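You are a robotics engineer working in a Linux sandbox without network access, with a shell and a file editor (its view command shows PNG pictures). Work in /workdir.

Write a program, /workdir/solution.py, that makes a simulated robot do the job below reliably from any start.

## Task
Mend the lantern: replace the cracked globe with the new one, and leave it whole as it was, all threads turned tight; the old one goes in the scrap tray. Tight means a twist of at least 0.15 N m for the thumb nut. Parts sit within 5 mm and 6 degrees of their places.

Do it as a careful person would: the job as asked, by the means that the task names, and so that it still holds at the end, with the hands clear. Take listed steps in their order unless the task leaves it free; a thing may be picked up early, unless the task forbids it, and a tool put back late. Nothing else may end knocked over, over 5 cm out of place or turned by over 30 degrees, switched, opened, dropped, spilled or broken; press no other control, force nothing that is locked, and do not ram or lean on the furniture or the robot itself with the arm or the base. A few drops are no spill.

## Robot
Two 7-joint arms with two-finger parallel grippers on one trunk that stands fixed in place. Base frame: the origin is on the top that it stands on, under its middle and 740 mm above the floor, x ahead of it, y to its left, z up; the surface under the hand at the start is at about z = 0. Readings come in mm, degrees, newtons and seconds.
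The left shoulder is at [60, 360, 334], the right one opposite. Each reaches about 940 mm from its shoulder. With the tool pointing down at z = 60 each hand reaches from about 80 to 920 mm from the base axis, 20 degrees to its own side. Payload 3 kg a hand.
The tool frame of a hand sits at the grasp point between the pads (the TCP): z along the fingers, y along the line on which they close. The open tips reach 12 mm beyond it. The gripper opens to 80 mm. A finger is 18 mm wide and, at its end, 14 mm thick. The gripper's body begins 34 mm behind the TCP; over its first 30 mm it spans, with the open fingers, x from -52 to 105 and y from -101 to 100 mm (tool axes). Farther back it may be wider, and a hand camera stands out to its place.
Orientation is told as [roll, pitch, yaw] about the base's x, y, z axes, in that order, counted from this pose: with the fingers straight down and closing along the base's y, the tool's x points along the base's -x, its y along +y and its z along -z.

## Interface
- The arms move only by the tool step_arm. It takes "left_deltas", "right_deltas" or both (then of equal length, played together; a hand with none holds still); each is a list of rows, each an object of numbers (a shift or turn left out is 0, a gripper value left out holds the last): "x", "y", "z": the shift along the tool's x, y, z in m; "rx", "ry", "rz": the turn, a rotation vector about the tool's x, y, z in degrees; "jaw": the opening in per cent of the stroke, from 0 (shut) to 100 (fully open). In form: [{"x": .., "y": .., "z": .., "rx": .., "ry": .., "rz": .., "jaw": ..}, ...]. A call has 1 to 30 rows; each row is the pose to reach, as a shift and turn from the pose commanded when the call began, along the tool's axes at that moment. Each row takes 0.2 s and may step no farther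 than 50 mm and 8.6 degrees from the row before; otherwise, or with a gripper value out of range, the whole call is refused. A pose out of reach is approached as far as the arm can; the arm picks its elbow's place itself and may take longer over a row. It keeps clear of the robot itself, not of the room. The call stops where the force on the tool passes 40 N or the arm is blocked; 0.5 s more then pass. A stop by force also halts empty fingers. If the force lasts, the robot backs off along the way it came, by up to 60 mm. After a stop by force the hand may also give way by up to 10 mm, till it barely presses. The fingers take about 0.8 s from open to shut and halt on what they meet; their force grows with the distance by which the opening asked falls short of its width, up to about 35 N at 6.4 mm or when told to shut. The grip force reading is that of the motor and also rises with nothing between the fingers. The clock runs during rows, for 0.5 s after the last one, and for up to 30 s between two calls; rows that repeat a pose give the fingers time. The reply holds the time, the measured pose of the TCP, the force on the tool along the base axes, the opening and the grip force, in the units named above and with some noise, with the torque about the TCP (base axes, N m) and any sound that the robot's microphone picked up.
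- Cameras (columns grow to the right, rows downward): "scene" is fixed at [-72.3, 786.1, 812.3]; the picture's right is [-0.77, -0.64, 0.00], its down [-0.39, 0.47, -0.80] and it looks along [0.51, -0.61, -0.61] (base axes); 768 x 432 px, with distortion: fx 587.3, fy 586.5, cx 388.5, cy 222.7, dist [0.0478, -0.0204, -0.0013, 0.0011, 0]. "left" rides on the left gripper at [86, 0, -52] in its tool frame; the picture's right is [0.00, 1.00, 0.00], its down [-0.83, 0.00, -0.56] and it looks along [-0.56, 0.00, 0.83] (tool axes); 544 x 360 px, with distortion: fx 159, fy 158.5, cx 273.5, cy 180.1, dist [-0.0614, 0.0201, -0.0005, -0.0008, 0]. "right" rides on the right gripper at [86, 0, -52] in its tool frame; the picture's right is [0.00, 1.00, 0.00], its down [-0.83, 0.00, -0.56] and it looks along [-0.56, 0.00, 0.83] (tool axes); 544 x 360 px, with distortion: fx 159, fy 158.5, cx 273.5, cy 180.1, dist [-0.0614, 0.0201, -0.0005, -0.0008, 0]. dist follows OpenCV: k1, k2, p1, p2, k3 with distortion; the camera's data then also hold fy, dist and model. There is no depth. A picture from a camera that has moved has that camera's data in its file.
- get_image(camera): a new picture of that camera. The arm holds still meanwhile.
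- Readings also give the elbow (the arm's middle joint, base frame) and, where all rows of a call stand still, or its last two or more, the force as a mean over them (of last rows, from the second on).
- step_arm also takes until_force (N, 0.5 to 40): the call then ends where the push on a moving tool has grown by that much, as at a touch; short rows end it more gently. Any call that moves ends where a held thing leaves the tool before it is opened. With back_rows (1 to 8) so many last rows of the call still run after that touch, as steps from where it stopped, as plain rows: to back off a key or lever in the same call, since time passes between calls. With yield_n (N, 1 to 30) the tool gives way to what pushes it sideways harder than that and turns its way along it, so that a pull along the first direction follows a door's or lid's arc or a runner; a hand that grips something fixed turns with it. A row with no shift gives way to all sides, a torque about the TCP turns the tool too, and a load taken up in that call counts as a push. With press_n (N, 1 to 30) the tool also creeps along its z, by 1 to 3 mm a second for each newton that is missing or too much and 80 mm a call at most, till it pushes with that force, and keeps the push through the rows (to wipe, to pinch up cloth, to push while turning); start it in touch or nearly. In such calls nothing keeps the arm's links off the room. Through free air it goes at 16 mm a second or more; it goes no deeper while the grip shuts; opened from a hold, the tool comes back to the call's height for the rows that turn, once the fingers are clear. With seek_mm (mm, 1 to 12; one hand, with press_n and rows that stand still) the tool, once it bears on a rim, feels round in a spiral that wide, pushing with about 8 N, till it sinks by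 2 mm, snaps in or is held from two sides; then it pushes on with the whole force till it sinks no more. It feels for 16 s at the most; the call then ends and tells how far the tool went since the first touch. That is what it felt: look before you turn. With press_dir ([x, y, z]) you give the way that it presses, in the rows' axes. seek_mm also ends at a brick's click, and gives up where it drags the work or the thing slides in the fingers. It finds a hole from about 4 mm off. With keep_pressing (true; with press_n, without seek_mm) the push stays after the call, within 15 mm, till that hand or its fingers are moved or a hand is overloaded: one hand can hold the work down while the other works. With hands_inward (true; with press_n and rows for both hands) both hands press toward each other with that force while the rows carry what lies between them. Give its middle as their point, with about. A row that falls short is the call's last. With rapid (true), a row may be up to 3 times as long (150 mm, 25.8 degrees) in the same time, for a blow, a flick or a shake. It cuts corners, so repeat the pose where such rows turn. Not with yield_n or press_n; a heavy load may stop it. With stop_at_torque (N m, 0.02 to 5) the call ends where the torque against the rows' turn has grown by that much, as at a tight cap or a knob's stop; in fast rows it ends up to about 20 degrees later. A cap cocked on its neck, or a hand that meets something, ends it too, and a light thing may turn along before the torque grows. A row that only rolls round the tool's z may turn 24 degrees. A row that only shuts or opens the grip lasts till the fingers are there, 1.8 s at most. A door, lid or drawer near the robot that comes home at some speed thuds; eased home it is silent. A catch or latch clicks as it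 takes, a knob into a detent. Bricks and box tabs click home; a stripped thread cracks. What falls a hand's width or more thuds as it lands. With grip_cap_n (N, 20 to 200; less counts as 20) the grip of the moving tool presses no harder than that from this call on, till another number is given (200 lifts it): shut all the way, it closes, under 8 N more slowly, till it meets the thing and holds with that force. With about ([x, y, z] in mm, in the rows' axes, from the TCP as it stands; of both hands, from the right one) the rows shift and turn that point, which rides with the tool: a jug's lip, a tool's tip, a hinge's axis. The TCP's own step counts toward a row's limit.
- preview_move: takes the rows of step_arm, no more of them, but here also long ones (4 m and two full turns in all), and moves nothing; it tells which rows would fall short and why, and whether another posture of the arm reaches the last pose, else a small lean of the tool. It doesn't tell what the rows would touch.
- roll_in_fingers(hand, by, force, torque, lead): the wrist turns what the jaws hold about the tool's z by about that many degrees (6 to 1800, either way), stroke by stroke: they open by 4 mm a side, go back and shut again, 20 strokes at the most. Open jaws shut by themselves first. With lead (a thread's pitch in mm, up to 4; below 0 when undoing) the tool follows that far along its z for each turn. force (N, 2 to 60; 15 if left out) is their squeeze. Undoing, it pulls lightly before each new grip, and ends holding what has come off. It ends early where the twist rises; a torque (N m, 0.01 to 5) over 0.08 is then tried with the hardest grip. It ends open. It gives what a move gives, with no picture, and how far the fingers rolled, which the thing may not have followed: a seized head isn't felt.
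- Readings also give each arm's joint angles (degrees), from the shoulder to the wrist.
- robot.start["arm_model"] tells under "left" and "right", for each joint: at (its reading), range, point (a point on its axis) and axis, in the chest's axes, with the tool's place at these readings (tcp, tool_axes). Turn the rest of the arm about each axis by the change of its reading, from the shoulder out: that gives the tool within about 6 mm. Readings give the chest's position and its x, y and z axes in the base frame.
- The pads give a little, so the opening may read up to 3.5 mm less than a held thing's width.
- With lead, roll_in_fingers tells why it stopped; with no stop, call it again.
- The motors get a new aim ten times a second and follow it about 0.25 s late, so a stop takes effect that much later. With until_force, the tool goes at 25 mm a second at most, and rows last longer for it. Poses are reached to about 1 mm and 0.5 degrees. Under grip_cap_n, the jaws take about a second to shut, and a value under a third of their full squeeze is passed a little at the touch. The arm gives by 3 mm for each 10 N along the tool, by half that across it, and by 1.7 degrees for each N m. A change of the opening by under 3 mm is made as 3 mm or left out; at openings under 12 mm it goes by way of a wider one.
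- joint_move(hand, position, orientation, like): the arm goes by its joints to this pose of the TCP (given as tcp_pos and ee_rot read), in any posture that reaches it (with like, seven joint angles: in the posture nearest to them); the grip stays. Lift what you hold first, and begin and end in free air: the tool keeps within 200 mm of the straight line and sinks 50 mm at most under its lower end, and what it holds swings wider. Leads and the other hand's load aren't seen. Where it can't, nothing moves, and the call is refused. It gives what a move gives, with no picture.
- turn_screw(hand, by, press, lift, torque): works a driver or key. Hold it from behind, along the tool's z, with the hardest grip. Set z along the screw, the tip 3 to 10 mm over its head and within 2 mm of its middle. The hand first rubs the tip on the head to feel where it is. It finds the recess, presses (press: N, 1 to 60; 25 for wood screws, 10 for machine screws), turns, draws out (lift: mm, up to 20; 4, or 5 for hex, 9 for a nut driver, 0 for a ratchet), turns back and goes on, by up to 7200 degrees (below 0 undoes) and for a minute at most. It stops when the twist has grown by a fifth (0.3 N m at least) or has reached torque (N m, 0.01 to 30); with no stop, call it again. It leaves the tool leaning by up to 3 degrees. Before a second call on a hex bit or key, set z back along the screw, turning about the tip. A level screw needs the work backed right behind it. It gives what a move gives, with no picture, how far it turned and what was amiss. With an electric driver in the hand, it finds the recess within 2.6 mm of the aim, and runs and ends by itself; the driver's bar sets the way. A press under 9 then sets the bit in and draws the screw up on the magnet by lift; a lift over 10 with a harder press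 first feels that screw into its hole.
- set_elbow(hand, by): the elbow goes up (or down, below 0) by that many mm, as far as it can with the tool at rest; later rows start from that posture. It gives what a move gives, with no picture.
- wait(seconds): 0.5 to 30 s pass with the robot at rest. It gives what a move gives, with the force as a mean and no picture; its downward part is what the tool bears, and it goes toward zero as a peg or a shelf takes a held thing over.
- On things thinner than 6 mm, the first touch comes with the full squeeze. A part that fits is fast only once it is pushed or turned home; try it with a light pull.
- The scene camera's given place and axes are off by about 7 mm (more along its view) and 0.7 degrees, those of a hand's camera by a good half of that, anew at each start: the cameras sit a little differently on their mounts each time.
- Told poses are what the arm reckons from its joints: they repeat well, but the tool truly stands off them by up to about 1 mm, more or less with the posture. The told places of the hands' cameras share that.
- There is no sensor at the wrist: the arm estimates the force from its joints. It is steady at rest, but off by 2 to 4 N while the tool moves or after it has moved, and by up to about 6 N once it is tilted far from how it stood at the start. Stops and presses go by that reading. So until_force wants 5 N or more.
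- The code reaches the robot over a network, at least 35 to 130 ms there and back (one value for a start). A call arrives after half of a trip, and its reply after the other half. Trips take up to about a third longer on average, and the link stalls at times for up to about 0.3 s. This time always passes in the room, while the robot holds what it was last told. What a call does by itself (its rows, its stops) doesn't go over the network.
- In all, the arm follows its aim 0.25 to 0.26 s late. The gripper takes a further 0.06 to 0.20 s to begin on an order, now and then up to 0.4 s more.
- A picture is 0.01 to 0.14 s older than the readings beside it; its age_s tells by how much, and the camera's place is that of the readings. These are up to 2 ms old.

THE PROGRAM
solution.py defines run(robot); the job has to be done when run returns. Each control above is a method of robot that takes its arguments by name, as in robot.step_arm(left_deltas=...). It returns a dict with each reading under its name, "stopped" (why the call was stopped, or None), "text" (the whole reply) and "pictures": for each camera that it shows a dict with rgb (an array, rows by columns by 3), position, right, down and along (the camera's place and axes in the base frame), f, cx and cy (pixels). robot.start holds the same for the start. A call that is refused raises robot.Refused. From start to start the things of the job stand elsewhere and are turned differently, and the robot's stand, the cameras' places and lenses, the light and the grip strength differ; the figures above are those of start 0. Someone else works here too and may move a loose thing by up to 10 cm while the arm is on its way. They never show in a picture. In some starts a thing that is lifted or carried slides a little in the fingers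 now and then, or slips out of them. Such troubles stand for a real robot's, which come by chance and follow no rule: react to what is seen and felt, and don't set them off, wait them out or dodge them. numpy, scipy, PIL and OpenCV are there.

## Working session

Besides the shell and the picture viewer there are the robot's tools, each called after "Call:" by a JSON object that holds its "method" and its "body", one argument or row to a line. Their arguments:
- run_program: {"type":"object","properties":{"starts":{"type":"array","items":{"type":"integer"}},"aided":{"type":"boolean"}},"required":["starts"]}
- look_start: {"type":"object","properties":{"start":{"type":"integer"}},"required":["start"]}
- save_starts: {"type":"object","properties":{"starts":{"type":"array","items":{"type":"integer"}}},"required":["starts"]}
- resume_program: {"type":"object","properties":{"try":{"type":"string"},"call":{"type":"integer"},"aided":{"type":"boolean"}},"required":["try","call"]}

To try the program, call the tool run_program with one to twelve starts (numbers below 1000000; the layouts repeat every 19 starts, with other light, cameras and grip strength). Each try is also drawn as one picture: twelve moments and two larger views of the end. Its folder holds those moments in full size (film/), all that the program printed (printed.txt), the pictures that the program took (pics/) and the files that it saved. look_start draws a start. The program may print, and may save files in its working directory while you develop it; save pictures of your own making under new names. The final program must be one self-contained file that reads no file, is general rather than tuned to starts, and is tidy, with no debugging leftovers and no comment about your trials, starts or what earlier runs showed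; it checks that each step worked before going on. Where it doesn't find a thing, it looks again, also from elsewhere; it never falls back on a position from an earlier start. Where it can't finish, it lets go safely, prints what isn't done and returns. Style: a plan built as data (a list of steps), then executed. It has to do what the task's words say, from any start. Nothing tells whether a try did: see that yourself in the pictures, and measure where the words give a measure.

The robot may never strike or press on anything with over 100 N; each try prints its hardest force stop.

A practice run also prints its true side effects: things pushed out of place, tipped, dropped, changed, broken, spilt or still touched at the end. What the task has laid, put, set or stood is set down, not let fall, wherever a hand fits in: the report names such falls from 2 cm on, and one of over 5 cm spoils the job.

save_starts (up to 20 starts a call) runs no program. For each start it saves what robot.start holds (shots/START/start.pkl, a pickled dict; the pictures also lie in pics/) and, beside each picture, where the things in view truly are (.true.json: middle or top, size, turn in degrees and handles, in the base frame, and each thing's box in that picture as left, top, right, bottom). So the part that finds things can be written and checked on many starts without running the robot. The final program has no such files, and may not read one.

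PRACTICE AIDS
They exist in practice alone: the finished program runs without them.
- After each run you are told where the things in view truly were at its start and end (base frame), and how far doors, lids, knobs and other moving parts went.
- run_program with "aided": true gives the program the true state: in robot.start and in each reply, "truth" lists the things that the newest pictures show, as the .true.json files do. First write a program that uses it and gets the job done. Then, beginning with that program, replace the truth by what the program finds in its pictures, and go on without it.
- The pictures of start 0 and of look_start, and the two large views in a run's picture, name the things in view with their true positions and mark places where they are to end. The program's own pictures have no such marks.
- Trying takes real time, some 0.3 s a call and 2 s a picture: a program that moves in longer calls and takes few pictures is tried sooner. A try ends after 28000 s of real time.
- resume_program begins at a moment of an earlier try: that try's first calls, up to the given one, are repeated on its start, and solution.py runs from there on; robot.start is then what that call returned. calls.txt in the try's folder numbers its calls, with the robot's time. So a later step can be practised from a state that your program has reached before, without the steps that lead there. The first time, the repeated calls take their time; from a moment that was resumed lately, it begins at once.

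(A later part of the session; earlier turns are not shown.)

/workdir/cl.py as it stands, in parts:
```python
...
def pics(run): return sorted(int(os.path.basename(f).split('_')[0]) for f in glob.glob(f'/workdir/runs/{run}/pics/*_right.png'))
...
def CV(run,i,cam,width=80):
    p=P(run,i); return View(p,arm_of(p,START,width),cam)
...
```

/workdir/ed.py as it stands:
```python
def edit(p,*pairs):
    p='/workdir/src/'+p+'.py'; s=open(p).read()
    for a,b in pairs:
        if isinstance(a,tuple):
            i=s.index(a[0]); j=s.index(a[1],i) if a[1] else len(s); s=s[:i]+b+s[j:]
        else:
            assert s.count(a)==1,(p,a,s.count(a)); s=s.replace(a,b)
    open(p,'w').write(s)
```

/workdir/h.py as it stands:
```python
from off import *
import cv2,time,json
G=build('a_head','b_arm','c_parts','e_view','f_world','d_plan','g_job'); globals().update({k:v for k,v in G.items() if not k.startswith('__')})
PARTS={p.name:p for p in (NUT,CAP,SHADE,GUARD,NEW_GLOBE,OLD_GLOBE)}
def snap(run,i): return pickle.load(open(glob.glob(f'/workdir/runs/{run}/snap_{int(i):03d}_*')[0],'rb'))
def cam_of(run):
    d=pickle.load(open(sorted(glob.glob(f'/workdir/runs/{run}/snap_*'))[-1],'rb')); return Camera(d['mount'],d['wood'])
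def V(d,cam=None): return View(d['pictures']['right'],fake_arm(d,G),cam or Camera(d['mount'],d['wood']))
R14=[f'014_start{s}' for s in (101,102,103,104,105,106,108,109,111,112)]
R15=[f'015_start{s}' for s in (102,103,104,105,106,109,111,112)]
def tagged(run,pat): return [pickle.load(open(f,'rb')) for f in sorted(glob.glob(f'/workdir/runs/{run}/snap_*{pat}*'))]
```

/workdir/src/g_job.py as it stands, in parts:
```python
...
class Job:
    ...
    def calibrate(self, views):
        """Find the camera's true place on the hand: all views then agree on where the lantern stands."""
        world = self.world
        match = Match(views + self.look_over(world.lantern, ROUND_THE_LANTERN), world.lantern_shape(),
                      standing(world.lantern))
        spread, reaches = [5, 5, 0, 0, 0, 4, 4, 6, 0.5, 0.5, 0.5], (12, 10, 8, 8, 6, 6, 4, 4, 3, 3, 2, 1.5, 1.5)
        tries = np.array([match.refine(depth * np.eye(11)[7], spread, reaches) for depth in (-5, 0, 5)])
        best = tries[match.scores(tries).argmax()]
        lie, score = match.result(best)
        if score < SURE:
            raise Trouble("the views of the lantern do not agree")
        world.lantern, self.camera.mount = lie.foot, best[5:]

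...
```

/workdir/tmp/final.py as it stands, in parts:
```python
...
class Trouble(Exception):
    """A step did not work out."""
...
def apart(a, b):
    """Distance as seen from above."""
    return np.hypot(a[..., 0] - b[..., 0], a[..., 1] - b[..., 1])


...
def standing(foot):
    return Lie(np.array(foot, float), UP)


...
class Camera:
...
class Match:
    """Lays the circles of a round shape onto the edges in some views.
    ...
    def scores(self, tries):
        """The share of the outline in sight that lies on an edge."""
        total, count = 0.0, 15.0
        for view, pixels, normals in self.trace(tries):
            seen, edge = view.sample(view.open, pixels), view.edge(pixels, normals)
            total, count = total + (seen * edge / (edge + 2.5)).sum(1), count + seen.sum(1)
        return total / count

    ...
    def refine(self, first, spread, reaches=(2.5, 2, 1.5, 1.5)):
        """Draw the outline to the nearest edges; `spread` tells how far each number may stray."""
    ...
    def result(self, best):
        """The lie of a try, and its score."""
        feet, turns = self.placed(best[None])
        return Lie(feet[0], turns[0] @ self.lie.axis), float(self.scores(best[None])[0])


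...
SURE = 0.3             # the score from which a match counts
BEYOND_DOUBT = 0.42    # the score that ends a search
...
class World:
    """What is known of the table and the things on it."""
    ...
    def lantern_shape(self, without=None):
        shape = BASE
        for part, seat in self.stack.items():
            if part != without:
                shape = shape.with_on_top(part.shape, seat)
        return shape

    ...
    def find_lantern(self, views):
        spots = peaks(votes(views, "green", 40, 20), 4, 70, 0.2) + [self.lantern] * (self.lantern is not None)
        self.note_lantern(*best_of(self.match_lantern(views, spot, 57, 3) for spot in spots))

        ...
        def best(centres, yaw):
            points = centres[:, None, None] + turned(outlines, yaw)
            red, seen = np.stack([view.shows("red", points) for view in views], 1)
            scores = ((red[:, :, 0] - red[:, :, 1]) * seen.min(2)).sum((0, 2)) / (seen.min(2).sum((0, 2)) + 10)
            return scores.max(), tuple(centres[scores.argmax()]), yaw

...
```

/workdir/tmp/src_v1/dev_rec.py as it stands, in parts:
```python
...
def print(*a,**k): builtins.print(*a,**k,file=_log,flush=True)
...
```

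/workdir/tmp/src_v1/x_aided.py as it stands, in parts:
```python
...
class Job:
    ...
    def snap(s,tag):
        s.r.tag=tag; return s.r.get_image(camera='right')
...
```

View /workdir/tmp/m.png

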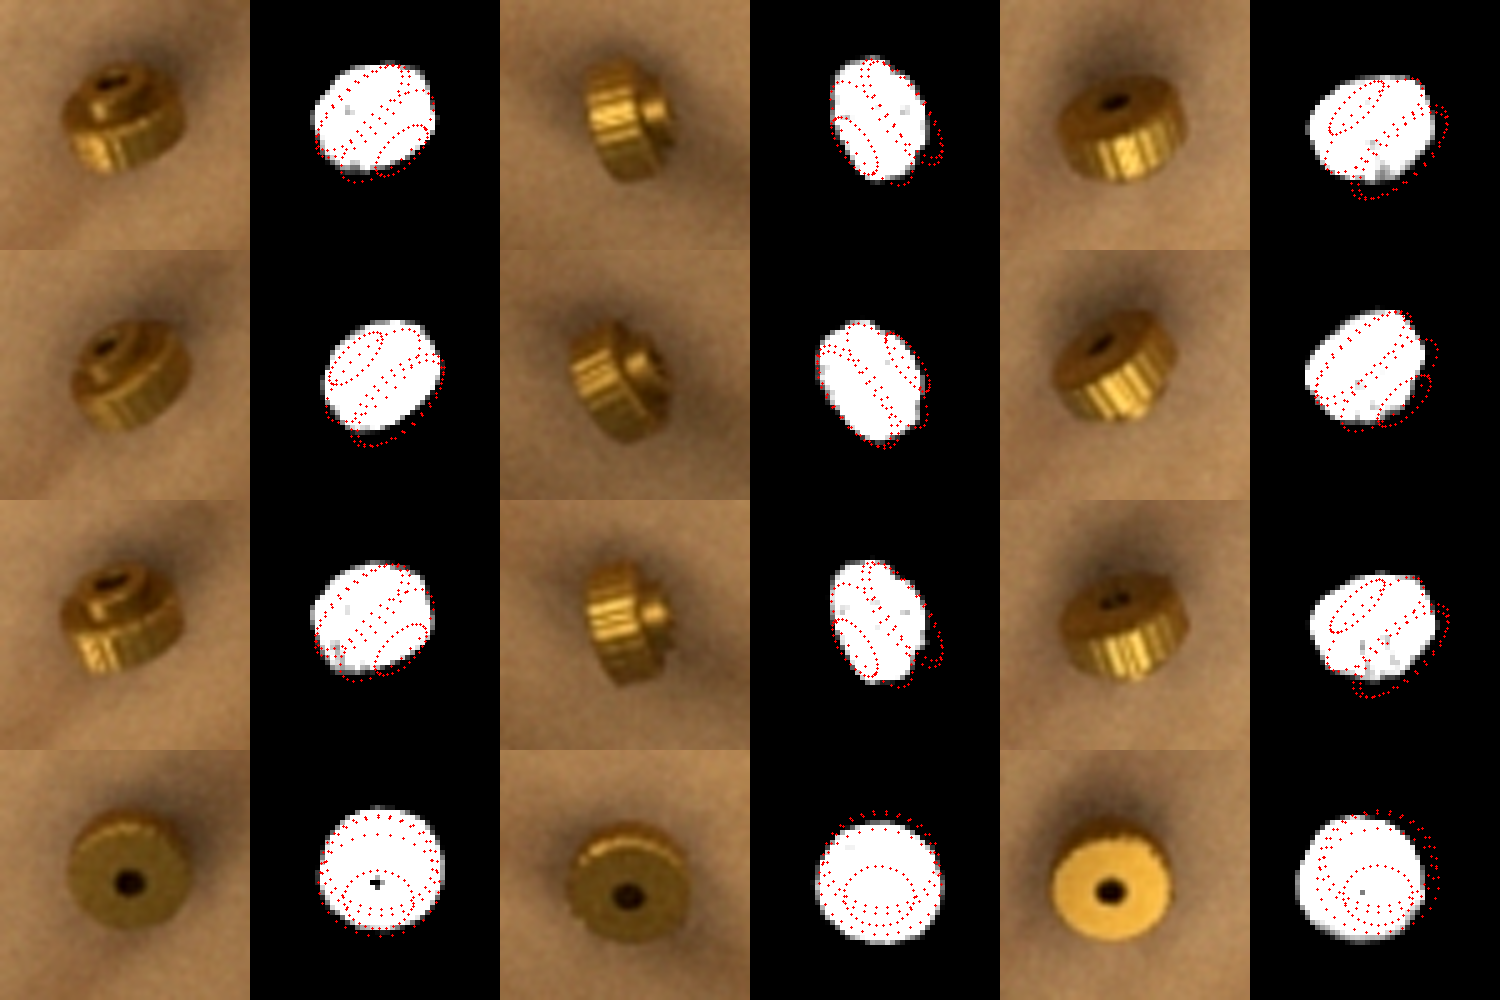

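```bash
cd /workdir; cat > t81.py <<'E'
from cl import *
import re
TRUE={400:(367,207),401:(295,213),402:(372,127),403:(410,90),404:(373,105),405:(381,106),406:(339,178),407:(390,220),408:(291,123),409:(315,210),410:(492,179),411:(220,215)}
for s in map(int,sys.argv[1:]):
    run=f'032_start{s}'; cam=Camera(np.zeros(6)); ids=pics(run)[1:]; vs=[CV(run,i,cam) for i in ids[:8]]; w=World()
    w.find_lantern(vs[:5]); print(s,'first',w.lantern[:2]-TRUE[s])
    match=Match(vs,w.lantern_shape(),standing(w.lantern))
    spread, reaches = [5, 5, 0, 0, 0, 4, 4, 6, 0.5, 0.5, 0.5], (12, 10, 8, 8, 6, 6, 4, 4, 3, 3, 2, 1.5, 1.5)
    for depth in (-5,0,5):
        t=match.refine(depth*np.eye(11)[7],spread,reaches); l,sc=match.result(t); print('  ',depth,l.foot[:2]-TRUE[s],t[5:],round(sc,3))
    m2=Match(vs,w.lantern_shape(),standing([*TRUE[s],0]))
    t=m2.refine(np.zeros(11),[0.3,0.3]+spread[2:],reaches); l,sc=m2.result(t); print('   true',l.foot[:2]-TRUE[s],t[5:],round(sc,3),flush=True)
E
python3 t81.py 401 400 402 403 404 405
```

```text
401 first [-11.21  -3.47]
   -5 [-5.3  -1.71] [ 0.44  0.4  -3.08 -0.88 -0.16  0.1 ] 0.544
   0 [-3.02  0.09] [ 2.97  2.19 -2.6  -0.8  -0.23  0.26] 0.573
   5 [-2.96 -0.26] [ 2.56  2.38 -2.36 -0.79 -0.21  0.25] 0.569
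   true [-0.58  0.89] [ 4.58  4.32 -2.02 -0.66 -0.29  0.48] 0.63
400 first [-1.22 -0.51]
   -5 [-1.15  0.05] [-0.46  2.38  2.41  0.11  0.28 -0.28] 0.627
   0 [-1.15  0.05] [-0.46  2.38  2.41  0.11  0.28 -0.28] 0.627
   5 [-1.15  0.06] [-0.47  2.38  2.42  0.11  0.29 -0.28] 0.627
   true [-0.81  0.05] [-0.61  2.17  2.48  0.07  0.29 -0.23] 0.626
402 first [-2.5   3.17]
   -5 [-0.75  0.78] [-3.06  0.45  0.89 -0.28  0.07 -0.06] 0.632
   0 [-0.74  0.78] [-3.07  0.45  0.9  -0.28  0.07 -0.06] 0.632
   5 [-0.74  0.78] [-3.07  0.44  0.9  -0.28  0.07 -0.06] 0.632
   true [-0.57  0.61] [-3.17  0.37  0.96 -0.31  0.07 -0.04] 0.633
403 first [-0.1  1.8]
   -5 [ 1.01 -0.21] [-0.57 -1.54  9.2  -0.34  0.3   0.25] 0.644
   0 [ 1.02 -0.21] [-0.56 -1.53  9.21 -0.34  0.29  0.26] 0.644
   5 [ 1.01 -0.21] [-0.57 -1.55  9.22 -0.34  0.3   0.25] 0.644
   true [ 0.79 -0.19] [-0.41 -1.55  9.11 -0.33  0.27  0.23] 0.643
404 first [-4.67  5.65]
   -5 [-0.22  1.04] [-4.65  1.84 -1.73 -0.12 -0.2   0.24] 0.635
   0 [-0.22  1.04] [-4.65  1.84 -1.72 -0.12 -0.2   0.24] 0.635
   5 [-0.22  1.04] [-4.66  1.85 -1.72 -0.12 -0.2   0.24] 0.635
   true [-0.18  0.78] [-4.65  1.69 -1.68 -0.16 -0.22  0.23] 0.637
405 first [-2.45  1.79]
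   -5 [ 1.45 -0.67] [-1.46  0.55  3.95 -0.35  0.12  0.35] 0.63
   0 [ 1.46 -0.67] [-1.46  0.54  3.96 -0.35  0.12  0.35] 0.63
   5 [ 1.46 -0.66] [-1.46  0.57  3.97 -0.34  0.12  0.35] 0.63
   true [ 1.1  -0.53] [-1.23  0.61  3.81 -0.31  0.09  0.31] 0.63
```

```bash
cd /workdir; cat > t82.py <<'E'
from cl import *
def first8(run):
    cam=Camera(np.zeros(6))
    if glob.glob(f'runs/{run}/snap_007_calibrate*'): return [V(snap(run,i),cam) for i in range(8)],cam
    if glob.glob(f'runs/{run}/snap_*'): return None,None
    ids=pics(run)[1:]
    return ([CV(run,i,cam) for i in ids[:8]],cam) if len(ids)>8 else (None,None)
def allruns():
    seen={}
    for r in sorted(glob.glob('runs/01[4-9]_*')+glob.glob('runs/0[23]*_*'),reverse=True):
        run=r[5:]; s=run.split('start')[1]
        if s not in seen and (glob.glob(f'{r}/snap_007_calibrate*') or run[:3] in('017','032')): seen[s]=run
    return list(seen.values())
spread, reaches = [5, 5, 0, 0, 0, 4, 4, 6, 0.5, 0.5, 0.5], (12, 10, 8, 8, 6, 6, 4, 4, 3, 3, 2, 1.5, 1.5)
if __name__=='__main__':
  for run in allruns()[int(sys.argv[1])::2]:
    vs,cam=first8(run)
    if vs is None: continue
    w=World(); w.find_lantern(vs[:5]); match=Match(vs,w.lantern_shape(),standing(w.lantern)); t0=time.time()
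    tries=np.outer((-5,0,5),np.eye(11)[7]); out=[]; feet=[]
    for k in range(3):
        tries=np.array([match.refine(t,spread,reaches) for t in tries]); sc=match.scores(tries); out.append(np.round(sc,3)); feet.append(tries[sc.argmax()])
    print(run,*out,'moved',np.abs(feet[-1]-feet[0]).max().round(1),feet[-1][5:],f'{time.time()-t0:.0f}s',flush=True)
E
export OMP_NUM_THREADS=1; python3 t82.py 0 > tmp/c0.txt & python3 t82.py 1 > tmp/c1.txt; wait; cat tmp/c0.txt tmp/c1.txt | sort
```

```text
014_start101 [0.61 0.61 0.61] [0.61 0.61 0.61] [0.61 0.61 0.61] moved 0.0 [ 0.77 -0.58 -3.97 -0.29 -0.06 -0.13] 2s
014_start108 [0.61 0.61 0.61] [0.61 0.61 0.61] [0.61 0.61 0.61] moved 0.0 [-4.1   1.5  -5.49  0.21 -0.14  0.2 ] 2s
015_start102 [0.63 0.63 0.63] [0.63 0.63 0.63] [0.63 0.63 0.63] moved 0.0 [-0.78  0.52  7.39  0.12 -0.3  -0.09] 2s
015_start103 [0.62 0.62 0.62] [0.62 0.62 0.62] [0.62 0.62 0.62] moved 0.0 [ 2.39  3.14 -2.64 -0.21  0.11 -0.05] 2s
015_start104 [0.65 0.65 0.65] [0.65 0.65 0.65] [0.65 0.65 0.65] moved 0.0 [ 4.41  2.64 -2.06  0.22 -0.08  0.24] 2s
015_start105 [0.63 0.63 0.63] [0.63 0.63 0.63] [0.63 0.63 0.63] moved 0.1 [ 0.47 -1.01 -1.86 -0.32 -0.16 -0.33] 2s
015_start106 [0.65 0.65 0.65] [0.65 0.65 0.65] [0.65 0.65 0.65] moved 0.1 [ 4.78  2.98 -8.97  0.31 -0.19  0.02] 2s
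015_start109 [0.68 0.68 0.68] [0.68 0.68 0.68] [0.68 0.68 0.68] moved 0.0 [ 1.24 -0.17 -5.69  0.16 -0.21 -0.29] 2s
015_start111 [0.62 0.62 0.62] [0.62 0.62 0.62] [0.62 0.62 0.62] moved 0.1 [-2.95 -0.05  3.16 -0.26  0.46  0.45] 2s
015_start112 [0.62 0.62 0.62] [0.62 0.62 0.62] [0.62 0.62 0.62] moved 0.0 [ 1.45 -1.31 -0.83 -0.12 -0.44 -0.48] 2s
016_start0 [0.63 0.63 0.63] [0.63 0.63 0.63] [0.63 0.63 0.63] moved 0.0 [ 2.92 -1.98 -2.96  0.22 -0.31 -0.26] 3s
016_start1 [0.64 0.64 0.64] [0.64 0.64 0.64] [0.64 0.64 0.64] moved 0.0 [-3.05  1.7   4.42  0.07 -0.14 -0.01] 3s
016_start2 [0.62 0.62 0.62] [0.62 0.62 0.62] [0.62 0.62 0.62] moved 0.0 [-2.82  1.54  2.   -0.34 -0.15  0.3 ] 3s
016_start3 [0.64 0.64 0.64] [0.64 0.64 0.64] [0.64 0.64 0.64] moved 0.0 [-0.66  0.98  4.63 -0.16 -0.13 -0.15] 2s
016_start4 [0.65 0.65 0.65] [0.65 0.65 0.65] [0.65 0.65 0.65] moved 0.1 [ 2.04 -6.72 -4.22 -0.21 -0.28  0.56] 2s
016_start5 [0.62 0.62 0.62] [0.62 0.62 0.62] [0.62 0.62 0.62] moved 0.0 [-1.   -2.05  1.01 -0.15  0.04 -0.22] 2s
016_start6 [0.64 0.64 0.64] [0.64 0.64 0.64] [0.64 0.64 0.64] moved 0.1 [-2.15  0.73 -4.77 -0.41 -0.    0.14] 2s
016_start7 [0.64 0.64 0.64] [0.64 0.64 0.64] [0.64 0.64 0.64] moved 0.1 [-2.48 -0.96  0.39 -0.3   0.07 -0.  ] 3s
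016_start8 [0.62 0.62 0.62] [0.62 0.62 0.62] [0.62 0.62 0.62] moved 0.1 [ 1.31 -2.42  6.2  -0.68 -0.3  -0.34] 3s
016_start9 [0.65 0.65 0.65] [0.65 0.65 0.65] [0.65 0.65 0.65] moved 0.0 [-1.    1.31  2.37 -0.04 -0.33  0.01] 3s
017_start209 [0.67 0.67 0.67] [0.67 0.67 0.67] [0.67 0.67 0.67] moved 0.0 [-0.77  2.59  3.1  -0.03  0.41 -0.47] 3s
017_start210 [0.61 0.61 0.61] [0.61 0.61 0.61] [0.61 0.61 0.61] moved 0.1 [-0.22 -2.24 -6.26 -0.26  0.1   0.23] 3s
022_start201 [0.62 0.62 0.62] [0.62 0.62 0.62] [0.62 0.62 0.62] moved 0.0 [-0.45 -0.58 -1.26  0.18 -0.12 -0.55] 3s
022_start202 [0.62 0.62 0.62] [0.62 0.62 0.62] [0.62 0.62 0.62] moved 0.0 [-0.83 -2.02 -1.91 -0.25  0.12  0.07] 3s
022_start204 [0.63 0.63 0.63] [0.63 0.63 0.63] [0.63 0.63 0.63] moved 0.0 [-1.25  4.92  6.69 -0.1   0.11 -0.38] 3s
022_start207 [0.63 0.63 0.63] [0.63 0.63 0.63] [0.63 0.63 0.63] moved 0.0 [ 1.67  0.38 -8.3  -0.03  0.16  0.08] 2s
023_start200 [0.64 0.64 0.64] [0.64 0.64 0.64] [0.64 0.64 0.64] moved 0.0 [-0.79 -0.55  5.52 -0.48 -0.16 -0.29] 3s
023_start203 [0.63 0.63 0.63] [0.63 0.63 0.63] [0.63 0.63 0.63] moved 0.1 [ 2.73  4.32 -5.74  0.08 -0.45  0.35] 2s
023_start205 [0.62 0.62 0.62] [0.62 0.62 0.62] [0.62 0.62 0.62] moved 0.0 [-0.44  2.17  1.29 -0.55 -0.04  0.03] 2s
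023_start206 [0.62 0.62 0.62] [0.62 0.62 0.62] [0.62 0.62 0.62] moved 0.0 [-1.51 -2.77  0.63  0.04  0.25  0.16] 2s
023_start208 [0.68 0.68 0.68] [0.68 0.68 0.68] [0.68 0.68 0.68] moved 0.0 [ 1.67 -3.46  0.44  0.31 -0.17  0.24] 2s
023_start211 [0.61 0.61 0.61] [0.61 0.61 0.61] [0.61 0.61 0.61] moved 0.1 [ 4.13 -3.87  1.76 -0.74 -0.34 -0.09] 3s
024_start300 [0.63 0.63 0.63] [0.63 0.63 0.63] [0.63 0.63 0.63] moved 0.1 [  1.42  -0.25 -13.2   -0.26   0.07   0.24] 2s
024_start303 [0.68 0.68 0.68] [0.68 0.68 0.68] [0.68 0.68 0.68] moved 0.1 [ 8.07 -5.69 -4.55 -0.02  0.02 -0.27] 2s
024_start304 [0.62 0.62 0.62] [0.62 0.62 0.62] [0.62 0.62 0.62] moved 0.0 [-1.3  -2.42  4.7   0.09 -0.17  0.27] 3s
024_start306 [0.64 0.64 0.64] [0.64 0.64 0.64] [0.64 0.64 0.64] moved 0.1 [ 0.85  0.29  0.04 -0.53  0.24 -0.45] 3s
024_start307 [0.63 0.63 0.63] [0.63 0.63 0.63] [0.63 0.63 0.63] moved 0.0 [-0.23  3.32  4.44  0.23  0.1   0.11] 2s
024_start308 [0.61 0.61 0.61] [0.61 0.61 0.61] [0.61 0.61 0.61] moved 0.0 [ 2.5  -2.31  0.07 -0.14  0.18 -0.02] 2s
024_start309 [0.62 0.62 0.62] [0.62 0.62 0.62] [0.62 0.62 0.62] moved 0.0 [ 1.8   2.6   6.33  0.25 -0.1   0.44] 2s
024_start310 [0.64 0.64 0.64] [0.64 0.64 0.64] [0.64 0.64 0.64] moved 0.0 [ 0.62 -1.16 -0.88 -0.29  0.31  0.03] 2s
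026_start301 [0.61 0.61 0.61] [0.61 0.61 0.61] [0.61 0.61 0.61] moved 0.1 [ -0.44   0.93 -11.32   0.19   0.39  -0.04] 3s
026_start302 [0.63 0.63 0.63] [0.63 0.63 0.63] [0.63 0.63 0.63] moved 0.1 [ 3.2  -4.23  4.49 -0.44 -0.27 -0.19] 3s
026_start305 [0.62 0.62 0.62] [0.62 0.62 0.62] [0.62 0.62 0.62] moved 0.0 [-1.57 -2.53  3.43 -0.03 -0.18 -0.21] 3s
026_start311 [0.64 0.64 0.64] [0.64 0.64 0.64] [0.64 0.64 0.64] moved 0.1 [-0.54 -4.03 -4.49 -0.36 -0.08  0.1 ] 3s
027_start312 [0.62 0.62 0.62] [0.62 0.62 0.62] [0.62 0.62 0.62] moved 0.0 [-2.04  0.05 -9.36  0.22 -0.13 -0.22] 3s
027_start313 [0.65 0.65 0.65] [0.65 0.65 0.65] [0.65 0.65 0.65] moved 0.0 [ 0.04  1.06  5.41 -0.08 -0.25 -0.17] 2s
027_start314 [0.67 0.67 0.67] [0.67 0.67 0.67] [0.67 0.67 0.67] moved 0.0 [ 3.94 -1.78 -0.64  0.    0.07 -0.37] 3s
027_start315 [0.63 0.63 0.63] [0.63 0.63 0.63] [0.63 0.63 0.63] moved 0.0 [-4.04 -6.63 -0.13  0.04  0.06 -0.18] 2s
027_start316 [0.63 0.63 0.63] [0.63 0.63 0.63] [0.63 0.63 0.63] moved 0.0 [ 2.77  1.38 -6.41  0.06  0.49  0.01] 2s
027_start317 [0.63 0.63 0.63] [0.63 0.63 0.63] [0.63 0.63 0.63] moved 0.0 [-0.03  1.05  0.45 -0.18 -0.2   0.12] 2s
027_start318 [0.65 0.65 0.65] [0.65 0.65 0.65] [0.65 0.65 0.65] moved 0.1 [-1.46  3.95  4.36  0.32 -0.04  0.03] 3s
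027_start319 [0.64 0.64 0.64] [0.64 0.64 0.64] [0.64 0.64 0.64] moved 0.0 [-1.32  1.3  -1.6   0.21  0.18 -0.32] 2s
027_start320 [0.64 0.64 0.64] [0.64 0.64 0.64] [0.64 0.64 0.64] moved 0.1 [  0.77  -3.17 -11.16  -0.11   0.26  -0.02] 2s
027_start321 [0.63 0.63 0.63] [0.63 0.63 0.63] [0.63 0.63 0.63] moved 0.0 [-3.12  3.22 -0.5  -0.39  0.44 -0.13] 2s
027_start322 [0.67 0.67 0.67] [0.67 0.67 0.67] [0.67 0.67 0.67] moved 0.0 [-3.06  1.16 -3.58 -0.1  -0.14 -0.24] 2s
027_start323 [0.65 0.65 0.65] [0.65 0.65 0.65] [0.65 0.65 0.65] moved 0.0 [ 0.49 -0.55 -1.12 -0.34 -0.18  0.02] 2s
028_start325 [0.63 0.62 0.63] [0.63 0.63 0.63] [0.63 0.63 0.63] moved 0.1 [ 0.16 -0.22 -0.66 -0.28 -0.11 -0.27] 2s
028_start326 [0.64 0.64 0.64] [0.64 0.64 0.64] [0.64 0.64 0.64] moved 0.0 [ 0.7   0.3   2.91 -0.05 -0.38 -0.32] 2s
028_start328 [0.65 0.65 0.65] [0.65 0.65 0.65] [0.65 0.65 0.65] moved 0.0 [ 0.84  0.05  4.43 -0.08  0.24  0.04] 2s
028_start330 [0.65 0.65 0.65] [0.65 0.65 0.65] [0.65 0.65 0.65] moved 0.0 [ 2.1   1.56 -7.8  -0.09 -0.39 -0.03] 2s
028_start331 [0.62 0.62 0.62] [0.62 0.62 0.62] [0.62 0.62 0.62] moved 0.0 [-3.07 -1.5   3.93  0.06 -0.24 -0.13] 2s
031_start324 [0.63 0.63 0.63] [0.63 0.63 0.63] [0.63 0.63 0.63] moved 0.0 [ 2.77  4.78  0.14 -0.37 -0.06  0.3 ] 2s
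031_start327 [0.6 0.6 0.6] [0.6 0.6 0.6] [0.6 0.6 0.6] moved 0.1 [-1.88  2.18 -0.57  0.53 -0.24  0.14] 2s
031_start329 [0.64 0.64 0.64] [0.64 0.64 0.64] [0.64 0.64 0.64] moved 0.0 [ 1.81 -0.95 -1.57 -0.42  0.41  0.03] 2s
031_start332 [0.62 0.62 0.62] [0.62 0.62 0.62] [0.62 0.62 0.62] moved 0.0 [ 1.16 -1.76 -2.54  0.22 -0.14 -0.01] 2s
031_start333 [0.65 0.65 0.65] [0.65 0.65 0.65] [0.65 0.65 0.65] moved 0.1 [-0.12  3.18 -5.3   0.11 -0.26  0.19] 2s
031_start334 [0.63 0.63 0.63] [0.63 0.63 0.63] [0.63 0.63 0.63] moved 0.0 [ 1.69  0.92 -3.54 -0.29  0.15 -0.33] 2s
031_start335 [0.61 0.61 0.61] [0.61 0.61 0.61] [0.61 0.61 0.61] moved 0.1 [ 0.2   1.1  -9.63 -0.39 -0.32 -0.09] 2s
031_start336 [0.65 0.65 0.65] [0.65 0.65 0.65] [0.65 0.65 0.65] moved 0.0 [ 0.15 -1.31 -7.57  0.06 -0.26 -0.15] 2s
031_start337 [0.65 0.65 0.65] [0.65 0.65 0.65] [0.65 0.65 0.65] moved 0.1 [ 2.14 -3.26  0.4  -0.65  0.43 -0.02] 2s
031_start338 [0.62 0.62 0.62] [0.62 0.62 0.62] [0.62 0.62 0.62] moved 0.1 [ 2.72 -2.63 -2.57 -0.37 -0.    0.19] 2s
032_start400 [0.63 0.63 0.63] [0.63 0.63 0.63] [0.63 0.63 0.63] moved 0.1 [-0.5   2.45  2.45  0.13  0.29 -0.28] 2s
032_start401 [0.54 0.57 0.57] [0.63 0.63 0.63] [0.63 0.63 0.63] moved 2.4 [ 4.73  4.54 -2.13 -0.61 -0.28  0.48] 3s
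032_start402 [0.63 0.63 0.63] [0.63 0.63 0.63] [0.63 0.63 0.63] moved 0.0 [-3.08  0.43  0.89 -0.28  0.07 -0.06] 2s
032_start403 [0.64 0.64 0.64] [0.64 0.64 0.64] [0.64 0.64 0.64] moved 0.0 [-0.59 -1.56  9.25 -0.34  0.3   0.26] 2s
032_start404 [0.64 0.64 0.64] [0.64 0.64 0.64] [0.64 0.64 0.64] moved 0.0 [-4.67  1.84 -1.72 -0.12 -0.2   0.24] 2s
032_start405 [0.63 0.63 0.63] [0.63 0.63 0.63] [0.63 0.63 0.63] moved 0.1 [-1.47  0.51  3.99 -0.36  0.12  0.36] 2s
032_start406 [0.6 0.6 0.6] [0.6 0.6 0.6] [0.6 0.6 0.6] moved 0.0 [ 0.94 -0.28 -1.12  0.03  0.17  0.2 ] 2s
032_start407 [0.61 0.61 0.61] [0.61 0.61 0.61] [0.61 0.61 0.61] moved 0.0 [ 2.19  1.2  -5.75 -0.11 -0.17 -0.11] 2s
032_start408 [0.62 0.62 0.62] [0.62 0.62 0.62] [0.62 0.62 0.62] moved 0.0 [-0.94 -0.45  0.33  0.12  0.13  0.11] 2s
032_start409 [0.64 0.64 0.64] [0.64 0.64 0.64] [0.64 0.64 0.64] moved 0.0 [ -1.52  -1.85 -12.51  -0.12  -0.26   0.22] 2s
032_start410 [0.64 0.64 0.64] [0.64 0.64 0.64] [0.64 0.64 0.64] moved 0.0 [ 0.59  0.86 -5.33 -0.47  0.18  0.56] 2s
032_start411 [0.61 0.61 0.61] [0.61 0.61 0.61] [0.61 0.61 0.61] moved 0.0 [ 0.34  1.96  2.66 -0.27 -0.01  0.13] 2s
```

```bash
cd /workdir; cat > t83.py <<'E'
from t82 import *
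rng=np.random.default_rng(int(sys.argv[1])); runs=allruns()[int(sys.argv[1])::2][:20]; fails=np.zeros(4); n=0
for run in runs:
    vs,cam=first8(run); w=World(); w.find_lantern(vs[:5]); match=Match(vs,w.lantern_shape(),standing(w.lantern)); t=np.zeros(11)
    for k in range(3): t=match.refine(t,spread,reaches)
    true,foot=t[5:].copy(),match.result(t)[0].foot
    for rep in range(3):
        err=rng.normal(size=6)*[2.5,2.5,5,.28,.28,.28]*2; cam.mount=true-err; w=World()
        try: w.find_lantern(vs[:5])
        except Trouble: print(run,'not found',err); continue
        match=Match(vs,w.lantern_shape(),standing(w.lantern)); tries=np.outer((-5,0,5),np.eye(11)[7]); out=[]
        for k in range(4):
            tries=np.array([match.refine(t,spread,reaches) for t in tries]); sc=match.scores(tries); out.append((round(float(apart(match.result(tries[sc.argmax()])[0].foot,foot)),1),round(float(sc.max()),2)))
        fails+=[o[0]>0.7 for o in out]; n+=1
        if out[0][0]>0.7: print(run,err,out,flush=True)
print(fails,n)
E
export OMP_NUM_THREADS=1; python3 t83.py 0 > tmp/c0.txt & python3 t83.py 1 > tmp/c1.txt; wait; cat tmp/c0.txt tmp/c1.txt
```

```text
Still running in the background as job /tmp/bash_jobs.1000/e361d0d32c32 (pid 12884).
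```

```bash
cd /workdir; cat tmp/c0.txt tmp/c1.txt
```

```text
032_start411 [-11.63  -1.09 -12.46  -0.41  -0.3   -0.18] [(7.3, 0.47), (4.8, 0.48), (0.0, 0.61), (0.0, 0.61)]
032_start407 [ 6.73  3.91  2.64 -0.18  0.82  1.1 ] [(10.2, 0.45), (4.9, 0.5), (0.0, 0.61), (0.0, 0.61)]
032_start407 [ 9.01  6.58  3.57 -0.68 -0.    0.37] [(11.7, 0.44), (7.4, 0.48), (0.0, 0.61), (0.0, 0.61)]
032_start405 [ 7.92  6.6   6.33 -1.23  0.03  0.38] [(10.5, 0.44), (0.0, 0.63), (0.0, 0.63), (0.0, 0.63)]
032_start403 [ 0.25 10.01  1.89 -0.35 -0.21 -0.61] [(1.3, 0.62), (0.0, 0.64), (0.0, 0.64), (0.0, 0.64)]
032_start401 [-1.44  7.87 -4.33 -0.41  0.14  0.58] [(2.1, 0.59), (0.0, 0.63), (0.0, 0.63), (0.0, 0.63)]
028_start331 [ 0.68 11.55 -7.87  0.32 -0.11  0.32] [(7.3, 0.45), (0.0, 0.61), (0.0, 0.61), (0.0, 0.61)]
028_start328 [-0.04 -2.81 -8.68  1.72 -0.04 -1.13] [(8.6, 0.46), (0.1, 0.62), (0.0, 0.62), (0.0, 0.62)]
028_start325 [ -6.28  -5.91 -17.69  -0.54  -1.74  -0.64] [(15.2, 0.45), (13.1, 0.46), (11.2, 0.47), (5.8, 0.51)]
028_start325 [ 6.48 -1.73  8.55 -0.27  0.99  0.11] [(7.7, 0.51), (0.0, 0.63), (0.0, 0.63), (0.0, 0.63)]
028_start325 [-1.91 12.76 -3.24 -0.68  0.11 -0.02] [(14.6, 0.44), (13.4, 0.45), (10.0, 0.47), (4.3, 0.53)]
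027_start322 [-4.15 11.73 -7.04 -0.25 -0.6  -0.19] [(11.9, 0.45), (11.3, 0.45), (11.0, 0.46), (11.0, 0.46)]
027_start320 [13.78  5.21 -7.81 -0.75 -0.55 -0.01] [(6.0, 0.53), (0.0, 0.64), (0.0, 0.64), (0.0, 0.64)]
027_start318 [ 6.02  3.19  5.58 -2.11  0.15 -0.01] [(6.6, 0.52), (0.0, 0.65), (0.0, 0.65), (0.0, 0.65)]
027_start312 [ 7.31  1.39 -2.48 -0.8  -0.11 -0.01] [(4.2, 0.52), (0.0, 0.62), (0.0, 0.62), (0.0, 0.62)]
027_start312 [  8.45   3.11 -15.29   1.13  -0.22  -0.49] [(2.0, 0.58), (0.0, 0.63), (0.0, 0.63), (0.0, 0.63)]
027_start312 [ 7.37 -0.25 -3.67  0.12  0.47  0.56] [(3.9, 0.53), (0.0, 0.62), (0.0, 0.62), (0.0, 0.62)]
[17.  6.  3.  3.] 60
032_start408 [-13.56  -9.45  -1.75  -0.24   0.12   0.12] [(5.9, 0.51), (0.0, 0.61), (0.0, 0.61), (0.0, 0.61)]
032_start408 [10.59 -5.56 -3.78  1.14  0.36  0.37] [(13.7, 0.46), (5.9, 0.5), (0.0, 0.62), (0.0, 0.62)]
031_start337 [  7.62  -7.62 -24.66   0.35   1.43  -0.56] [(31.1, 0.32), (30.3, 0.33), (29.7, 0.33), (28.2, 0.35)]
031_start324 [ 2.47  0.81 -9.32  1.61  0.49 -0.64] [(6.8, 0.51), (0.0, 0.63), (0.0, 0.63), (0.0, 0.63)]
031_start324 [  4.81 -13.56   0.42  -0.91   0.62   0.09] [(10.5, 0.47), (7.3, 0.51), (0.0, 0.63), (0.0, 0.63)]
027_start323 [ 0.48 -0.89  2.03 -0.9   1.01 -0.34] [(1.3, 0.61), (0.0, 0.65), (0.0, 0.65), (0.0, 0.65)]
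027_start319 [ -3.13   1.67 -24.58   1.74  -0.39  -0.41] [(19.2, 0.39), (14.4, 0.44), (0.0, 0.63), (0.0, 0.63)]
027_start315 [-8.34  6.96 -0.81 -0.36 -0.51 -0.22] [(10.1, 0.42), (9.9, 0.42), (9.8, 0.42), (9.8, 0.42)]
027_start313 [  2.42   8.   -22.81   0.15  -0.62   0.33] [(2.5, 0.56), (0.0, 0.65), (0.0, 0.65), (0.0, 0.65)]
[9. 5. 2. 2.] 60
```

```bash
cd /workdir; cat > t84.py <<'E'
from t82 import *
import re
cases=[(l.split()[0],np.array(l.split('[')[1].split(']')[0].split(),float)) for f in('tmp/c0.txt','tmp/c1.txt') for l in open(f) if l[0]=='0']
for run,err in cases[int(sys.argv[1])::2]:
    vs,cam=first8(run); w=World(); w.find_lantern(vs[:5]); match=Match(vs,w.lantern_shape(),standing(w.lantern)); t=np.zeros(11)
    for k in range(3): t=match.refine(t,spread,reaches)
    true,foot=t[5:].copy(),match.result(t)[0].foot
    cam.mount=true-err; w=World(); w.find_lantern(vs[:5]); t0=time.time()
    match=Match(vs,w.lantern_shape(),standing(w.lantern)); out=[]; best=np.zeros(11)
    kicks=np.vstack([np.zeros(11),1.5*np.diag(spread)[5:],-1.5*np.diag(spread)[5:]])
    for k in range(3):
        tries=np.array([match.refine(best+kick,spread,reaches) for kick in kicks]); sc=match.scores(tries); best=tries[sc.argmax()]
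        out.append((round(float(apart(match.result(best)[0].foot,foot)),1),round(float(sc.max()),2)))
    print(run,out,best[5:]-err,f'{time.time()-t0:.0f}s',flush=True)
E
export OMP_NUM_THREADS=1; python3 t84.py 0 > tmp/d0.txt & python3 t84.py 1 > tmp/d1.txt; wait; cat tmp/d0.txt tmp/d1.txt
```

```text
032_start411 [(0.6, 0.6), (0.0, 0.61), (0.0, 0.61)] [-0.02 -0.    0.   -0.    0.    0.  ] 13s
032_start407 [(8.9, 0.46), (0.0, 0.61), (0.0, 0.61)] [ 0.07 -0.07 -0.01 -0.02 -0.01 -0.  ] 11s
032_start403 [(0.0, 0.64), (0.0, 0.64), (0.0, 0.64)] [-0.04 -0.    0.04  0.    0.01  0.  ] 10s
028_start331 [(3.1, 0.53), (0.0, 0.61), (0.0, 0.61)] [ 0.04 -0.05 -0.05 -0.02 -0.01 -0.01] 12s
028_start325 [(14.8, 0.46), (11.3, 0.47), (0.0, 0.61)] [ 0.03 -0.01 -0.01 -0.   -0.01  0.  ] 13s
028_start325 [(7.1, 0.49), (0.0, 0.61), (0.0, 0.61)] [ 0.08 -0.1  -0.06 -0.02 -0.01 -0.  ] 12s
027_start320 [(3.7, 0.56), (0.0, 0.64), (0.0, 0.64)] [ 0.02 -0.06  0.04 -0.01 -0.    0.  ] 11s
027_start312 [(0.0, 0.62), (0.0, 0.62), (0.0, 0.62)] [ 0.02 -0.04  0.01 -0.01 -0.   -0.  ] 12s
027_start312 [(0.0, 0.62), (0.0, 0.62), (0.0, 0.62)] [ 0.05 -0.05  0.   -0.01 -0.01 -0.01] 12s
032_start408 [(6.9, 0.5), (0.0, 0.62), (0.0, 0.62)] [-0.01 -0.01 -0.01  0.    0.    0.  ] 10s
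031_start324 [(2.5, 0.58), (0.0, 0.63), (0.0, 0.63)] [ 0.04 -0.02 -0.02 -0.01 -0.01 -0.01] 11s
027_start323 [(0.0, 0.65), (0.0, 0.65), (0.0, 0.65)] [-0.   -0.    0.01 -0.    0.    0.  ] 12s
027_start315 [(4.5, 0.51), (0.0, 0.62), (0.0, 0.62)] [ 0.11 -0.11 -0.02 -0.03 -0.03 -0.01] 12s
032_start407 [(9.5, 0.47), (0.1, 0.61), (0.0, 0.61)] [ 0.03  0.    0.04 -0.   -0.   -0.01] 13s
032_start405 [(4.2, 0.56), (0.0, 0.63), (0.0, 0.63)] [-0.01 -0.01 -0.02 -0.    0.   -0.  ] 10s
032_start401 [(0.1, 0.63), (0.0, 0.63), (0.0, 0.63)] [ 0.01 -0.14 -0.05 -0.03 -0.01 -0.01] 11s
028_start328 [(6.0, 0.52), (0.0, 0.62), (0.0, 0.62)] [ 0.   -0.01 -0.01 -0.   -0.    0.01] 11s
028_start325 [(5.1, 0.51), (0.0, 0.63), (0.0, 0.63)] [ 0.02 -0.06 -0.01 -0.01 -0.    0.  ] 12s
027_start322 [(5.5, 0.53), (0.0, 0.66), (0.0, 0.66)] [ 0.01 -0.05  0.01 -0.01 -0.01  0.  ] 10s
027_start318 [(5.8, 0.54), (0.0, 0.65), (0.0, 0.65)] [ 0.02 -0.04 -0.   -0.01 -0.    0.  ] 13s
027_start312 [(1.1, 0.61), (0.0, 0.63), (0.0, 0.63)] [ 0.   -0.03  0.04 -0.01  0.   -0.  ] 12s
032_start408 [(3.1, 0.54), (0.0, 0.61), (0.0, 0.61)] [-0.03  0.01  0.02 -0.    0.    0.  ] 11s
031_start337 [(31.0, 0.36), (23.0, 0.44), (17.9, 0.45)] [-14.67   6.76  -0.26  -0.02  -0.26  -0.81] 10s
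031_start324 [(5.8, 0.52), (0.0, 0.63), (0.0, 0.63)] [ 0.05  0.   -0.01 -0.   -0.01 -0.01] 11s
027_start319 [(18.6, 0.4), (0.2, 0.63), (0.0, 0.63)] [-0.    0.01 -0.02 -0.   -0.    0.  ] 12s
027_start313 [(0.0, 0.65), (0.0, 0.65), (0.0, 0.65)] [-0.01  0.01 -0.01  0.    0.    0.01] 11s
```

```bash
cd /workdir; python3 - <<'E'
from ed import *
edit('g_job',(("        spread, reaches = [5, 5, 0, 0, 0, 4, 4, 6,","        lie, score = match.result(best)\n        if score < SURE:"),
"""        spread, reaches = [5, 5, 0, 0, 0, 4, 4, 6, 0.5, 0.5, 0.5], (12, 10, 8, 8, 6, 6, 4, 4, 3, 3, 2, 1.5, 1.5)
        best, nudges = np.zeros(11), 1.5 * np.diag(spread)[5:]
        for _ in range(3):
            tries = np.array([match.refine(first, spread, reaches) for first in (best, *best + nudges, *best - nudges)])
            best = tries[match.scores(tries).argmax()]
"""),("""        if score < SURE:
            raise Trouble("the views of the lantern do not agree")""","""        if score < BEYOND_DOUBT:
            raise Trouble("the views of the lantern do not agree")"""))
E
sed -n '/def calibrate/,/def glance/p' src/g_job.py; awk 'length>120' src/g_job.py; for s in 400 403; do ls runs/032_start$s/pics | grep _right.png | sed 's/_right.png//' | tr '\n' ' '; echo; done
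```

```text
    def calibrate(self, views):
        """Find the camera's true place on the hand: all views then agree on where the lantern stands."""
        world = self.world
        match = Match(views + self.look_over(world.lantern, ROUND_THE_LANTERN), world.lantern_shape(),
                      standing(world.lantern))
        spread, reaches = [5, 5, 0, 0, 0, 4, 4, 6, 0.5, 0.5, 0.5], (12, 10, 8, 8, 6, 6, 4, 4, 3, 3, 2, 1.5, 1.5)
        best, nudges = np.zeros(11), 1.5 * np.diag(spread)[5:]
        for _ in range(3):
            tries = np.array([match.refine(first, spread, reaches) for first in (best, *best + nudges, *best - nudges)])
            best = tries[match.scores(tries).argmax()]
        lie, score = match.result(best)
        if score < BEYOND_DOUBT:
            raise Trouble("the views of the lantern do not agree")
        world.lantern, self.camera.mount = lie.foot, best[5:]

    def glance(self):
000 003 006 008 011 013 017 019 022 027 030 032 036 039 041 043 059 065 068 071 073 075 085 090 093 096 098 100 110 115 118 121 123 125 136 141 144 147 149 151 157 163 166 168 170 174 177 179 181 183 186 188 191 194 196 198 200 209 219 223 225 227 229 237 248 251 253 255 257 266 275 278 280 282 284 293 302 305 307 309 311 320 329 332 334 336 338 355 357 359 362 364 366 368 370 
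000 004 006 008 011 013 017 019 022 027 030 032 036 039 041 043 065 067 069 072 074 077 080 082 085 088 090 092 096 101 105 107 109 111 119 124 127 130 132 134 139 144 148 150 152 154 165 170 173 175 177 180 190 196 199 201 203 207 209 211 214 216 219 221 223 226 229 231 233 241 252 255 257 259 261 269 280 283 285 287 289 297 308 311 313 315 317 325 336 339 341 343 345 353 364 367 369 371 373 388 391 393 396 398 400 402 404 
```

```bash
cd /workdir; python3 cl.py 032_start400 3 0.9 163 166 168 170 174 191; cp tmp/m.png tmp/m1.png; python3 cl.py 032_start403 3 0.9 196 199 201 203 207 223;  python3 -c "
import cv2,numpy as np
cv2.imwrite('tmp/m.png',np.vstack([cv2.imread('tmp/m1.png'),cv2.imread('tmp/m.png')]))"
```

```text
(no output)
```

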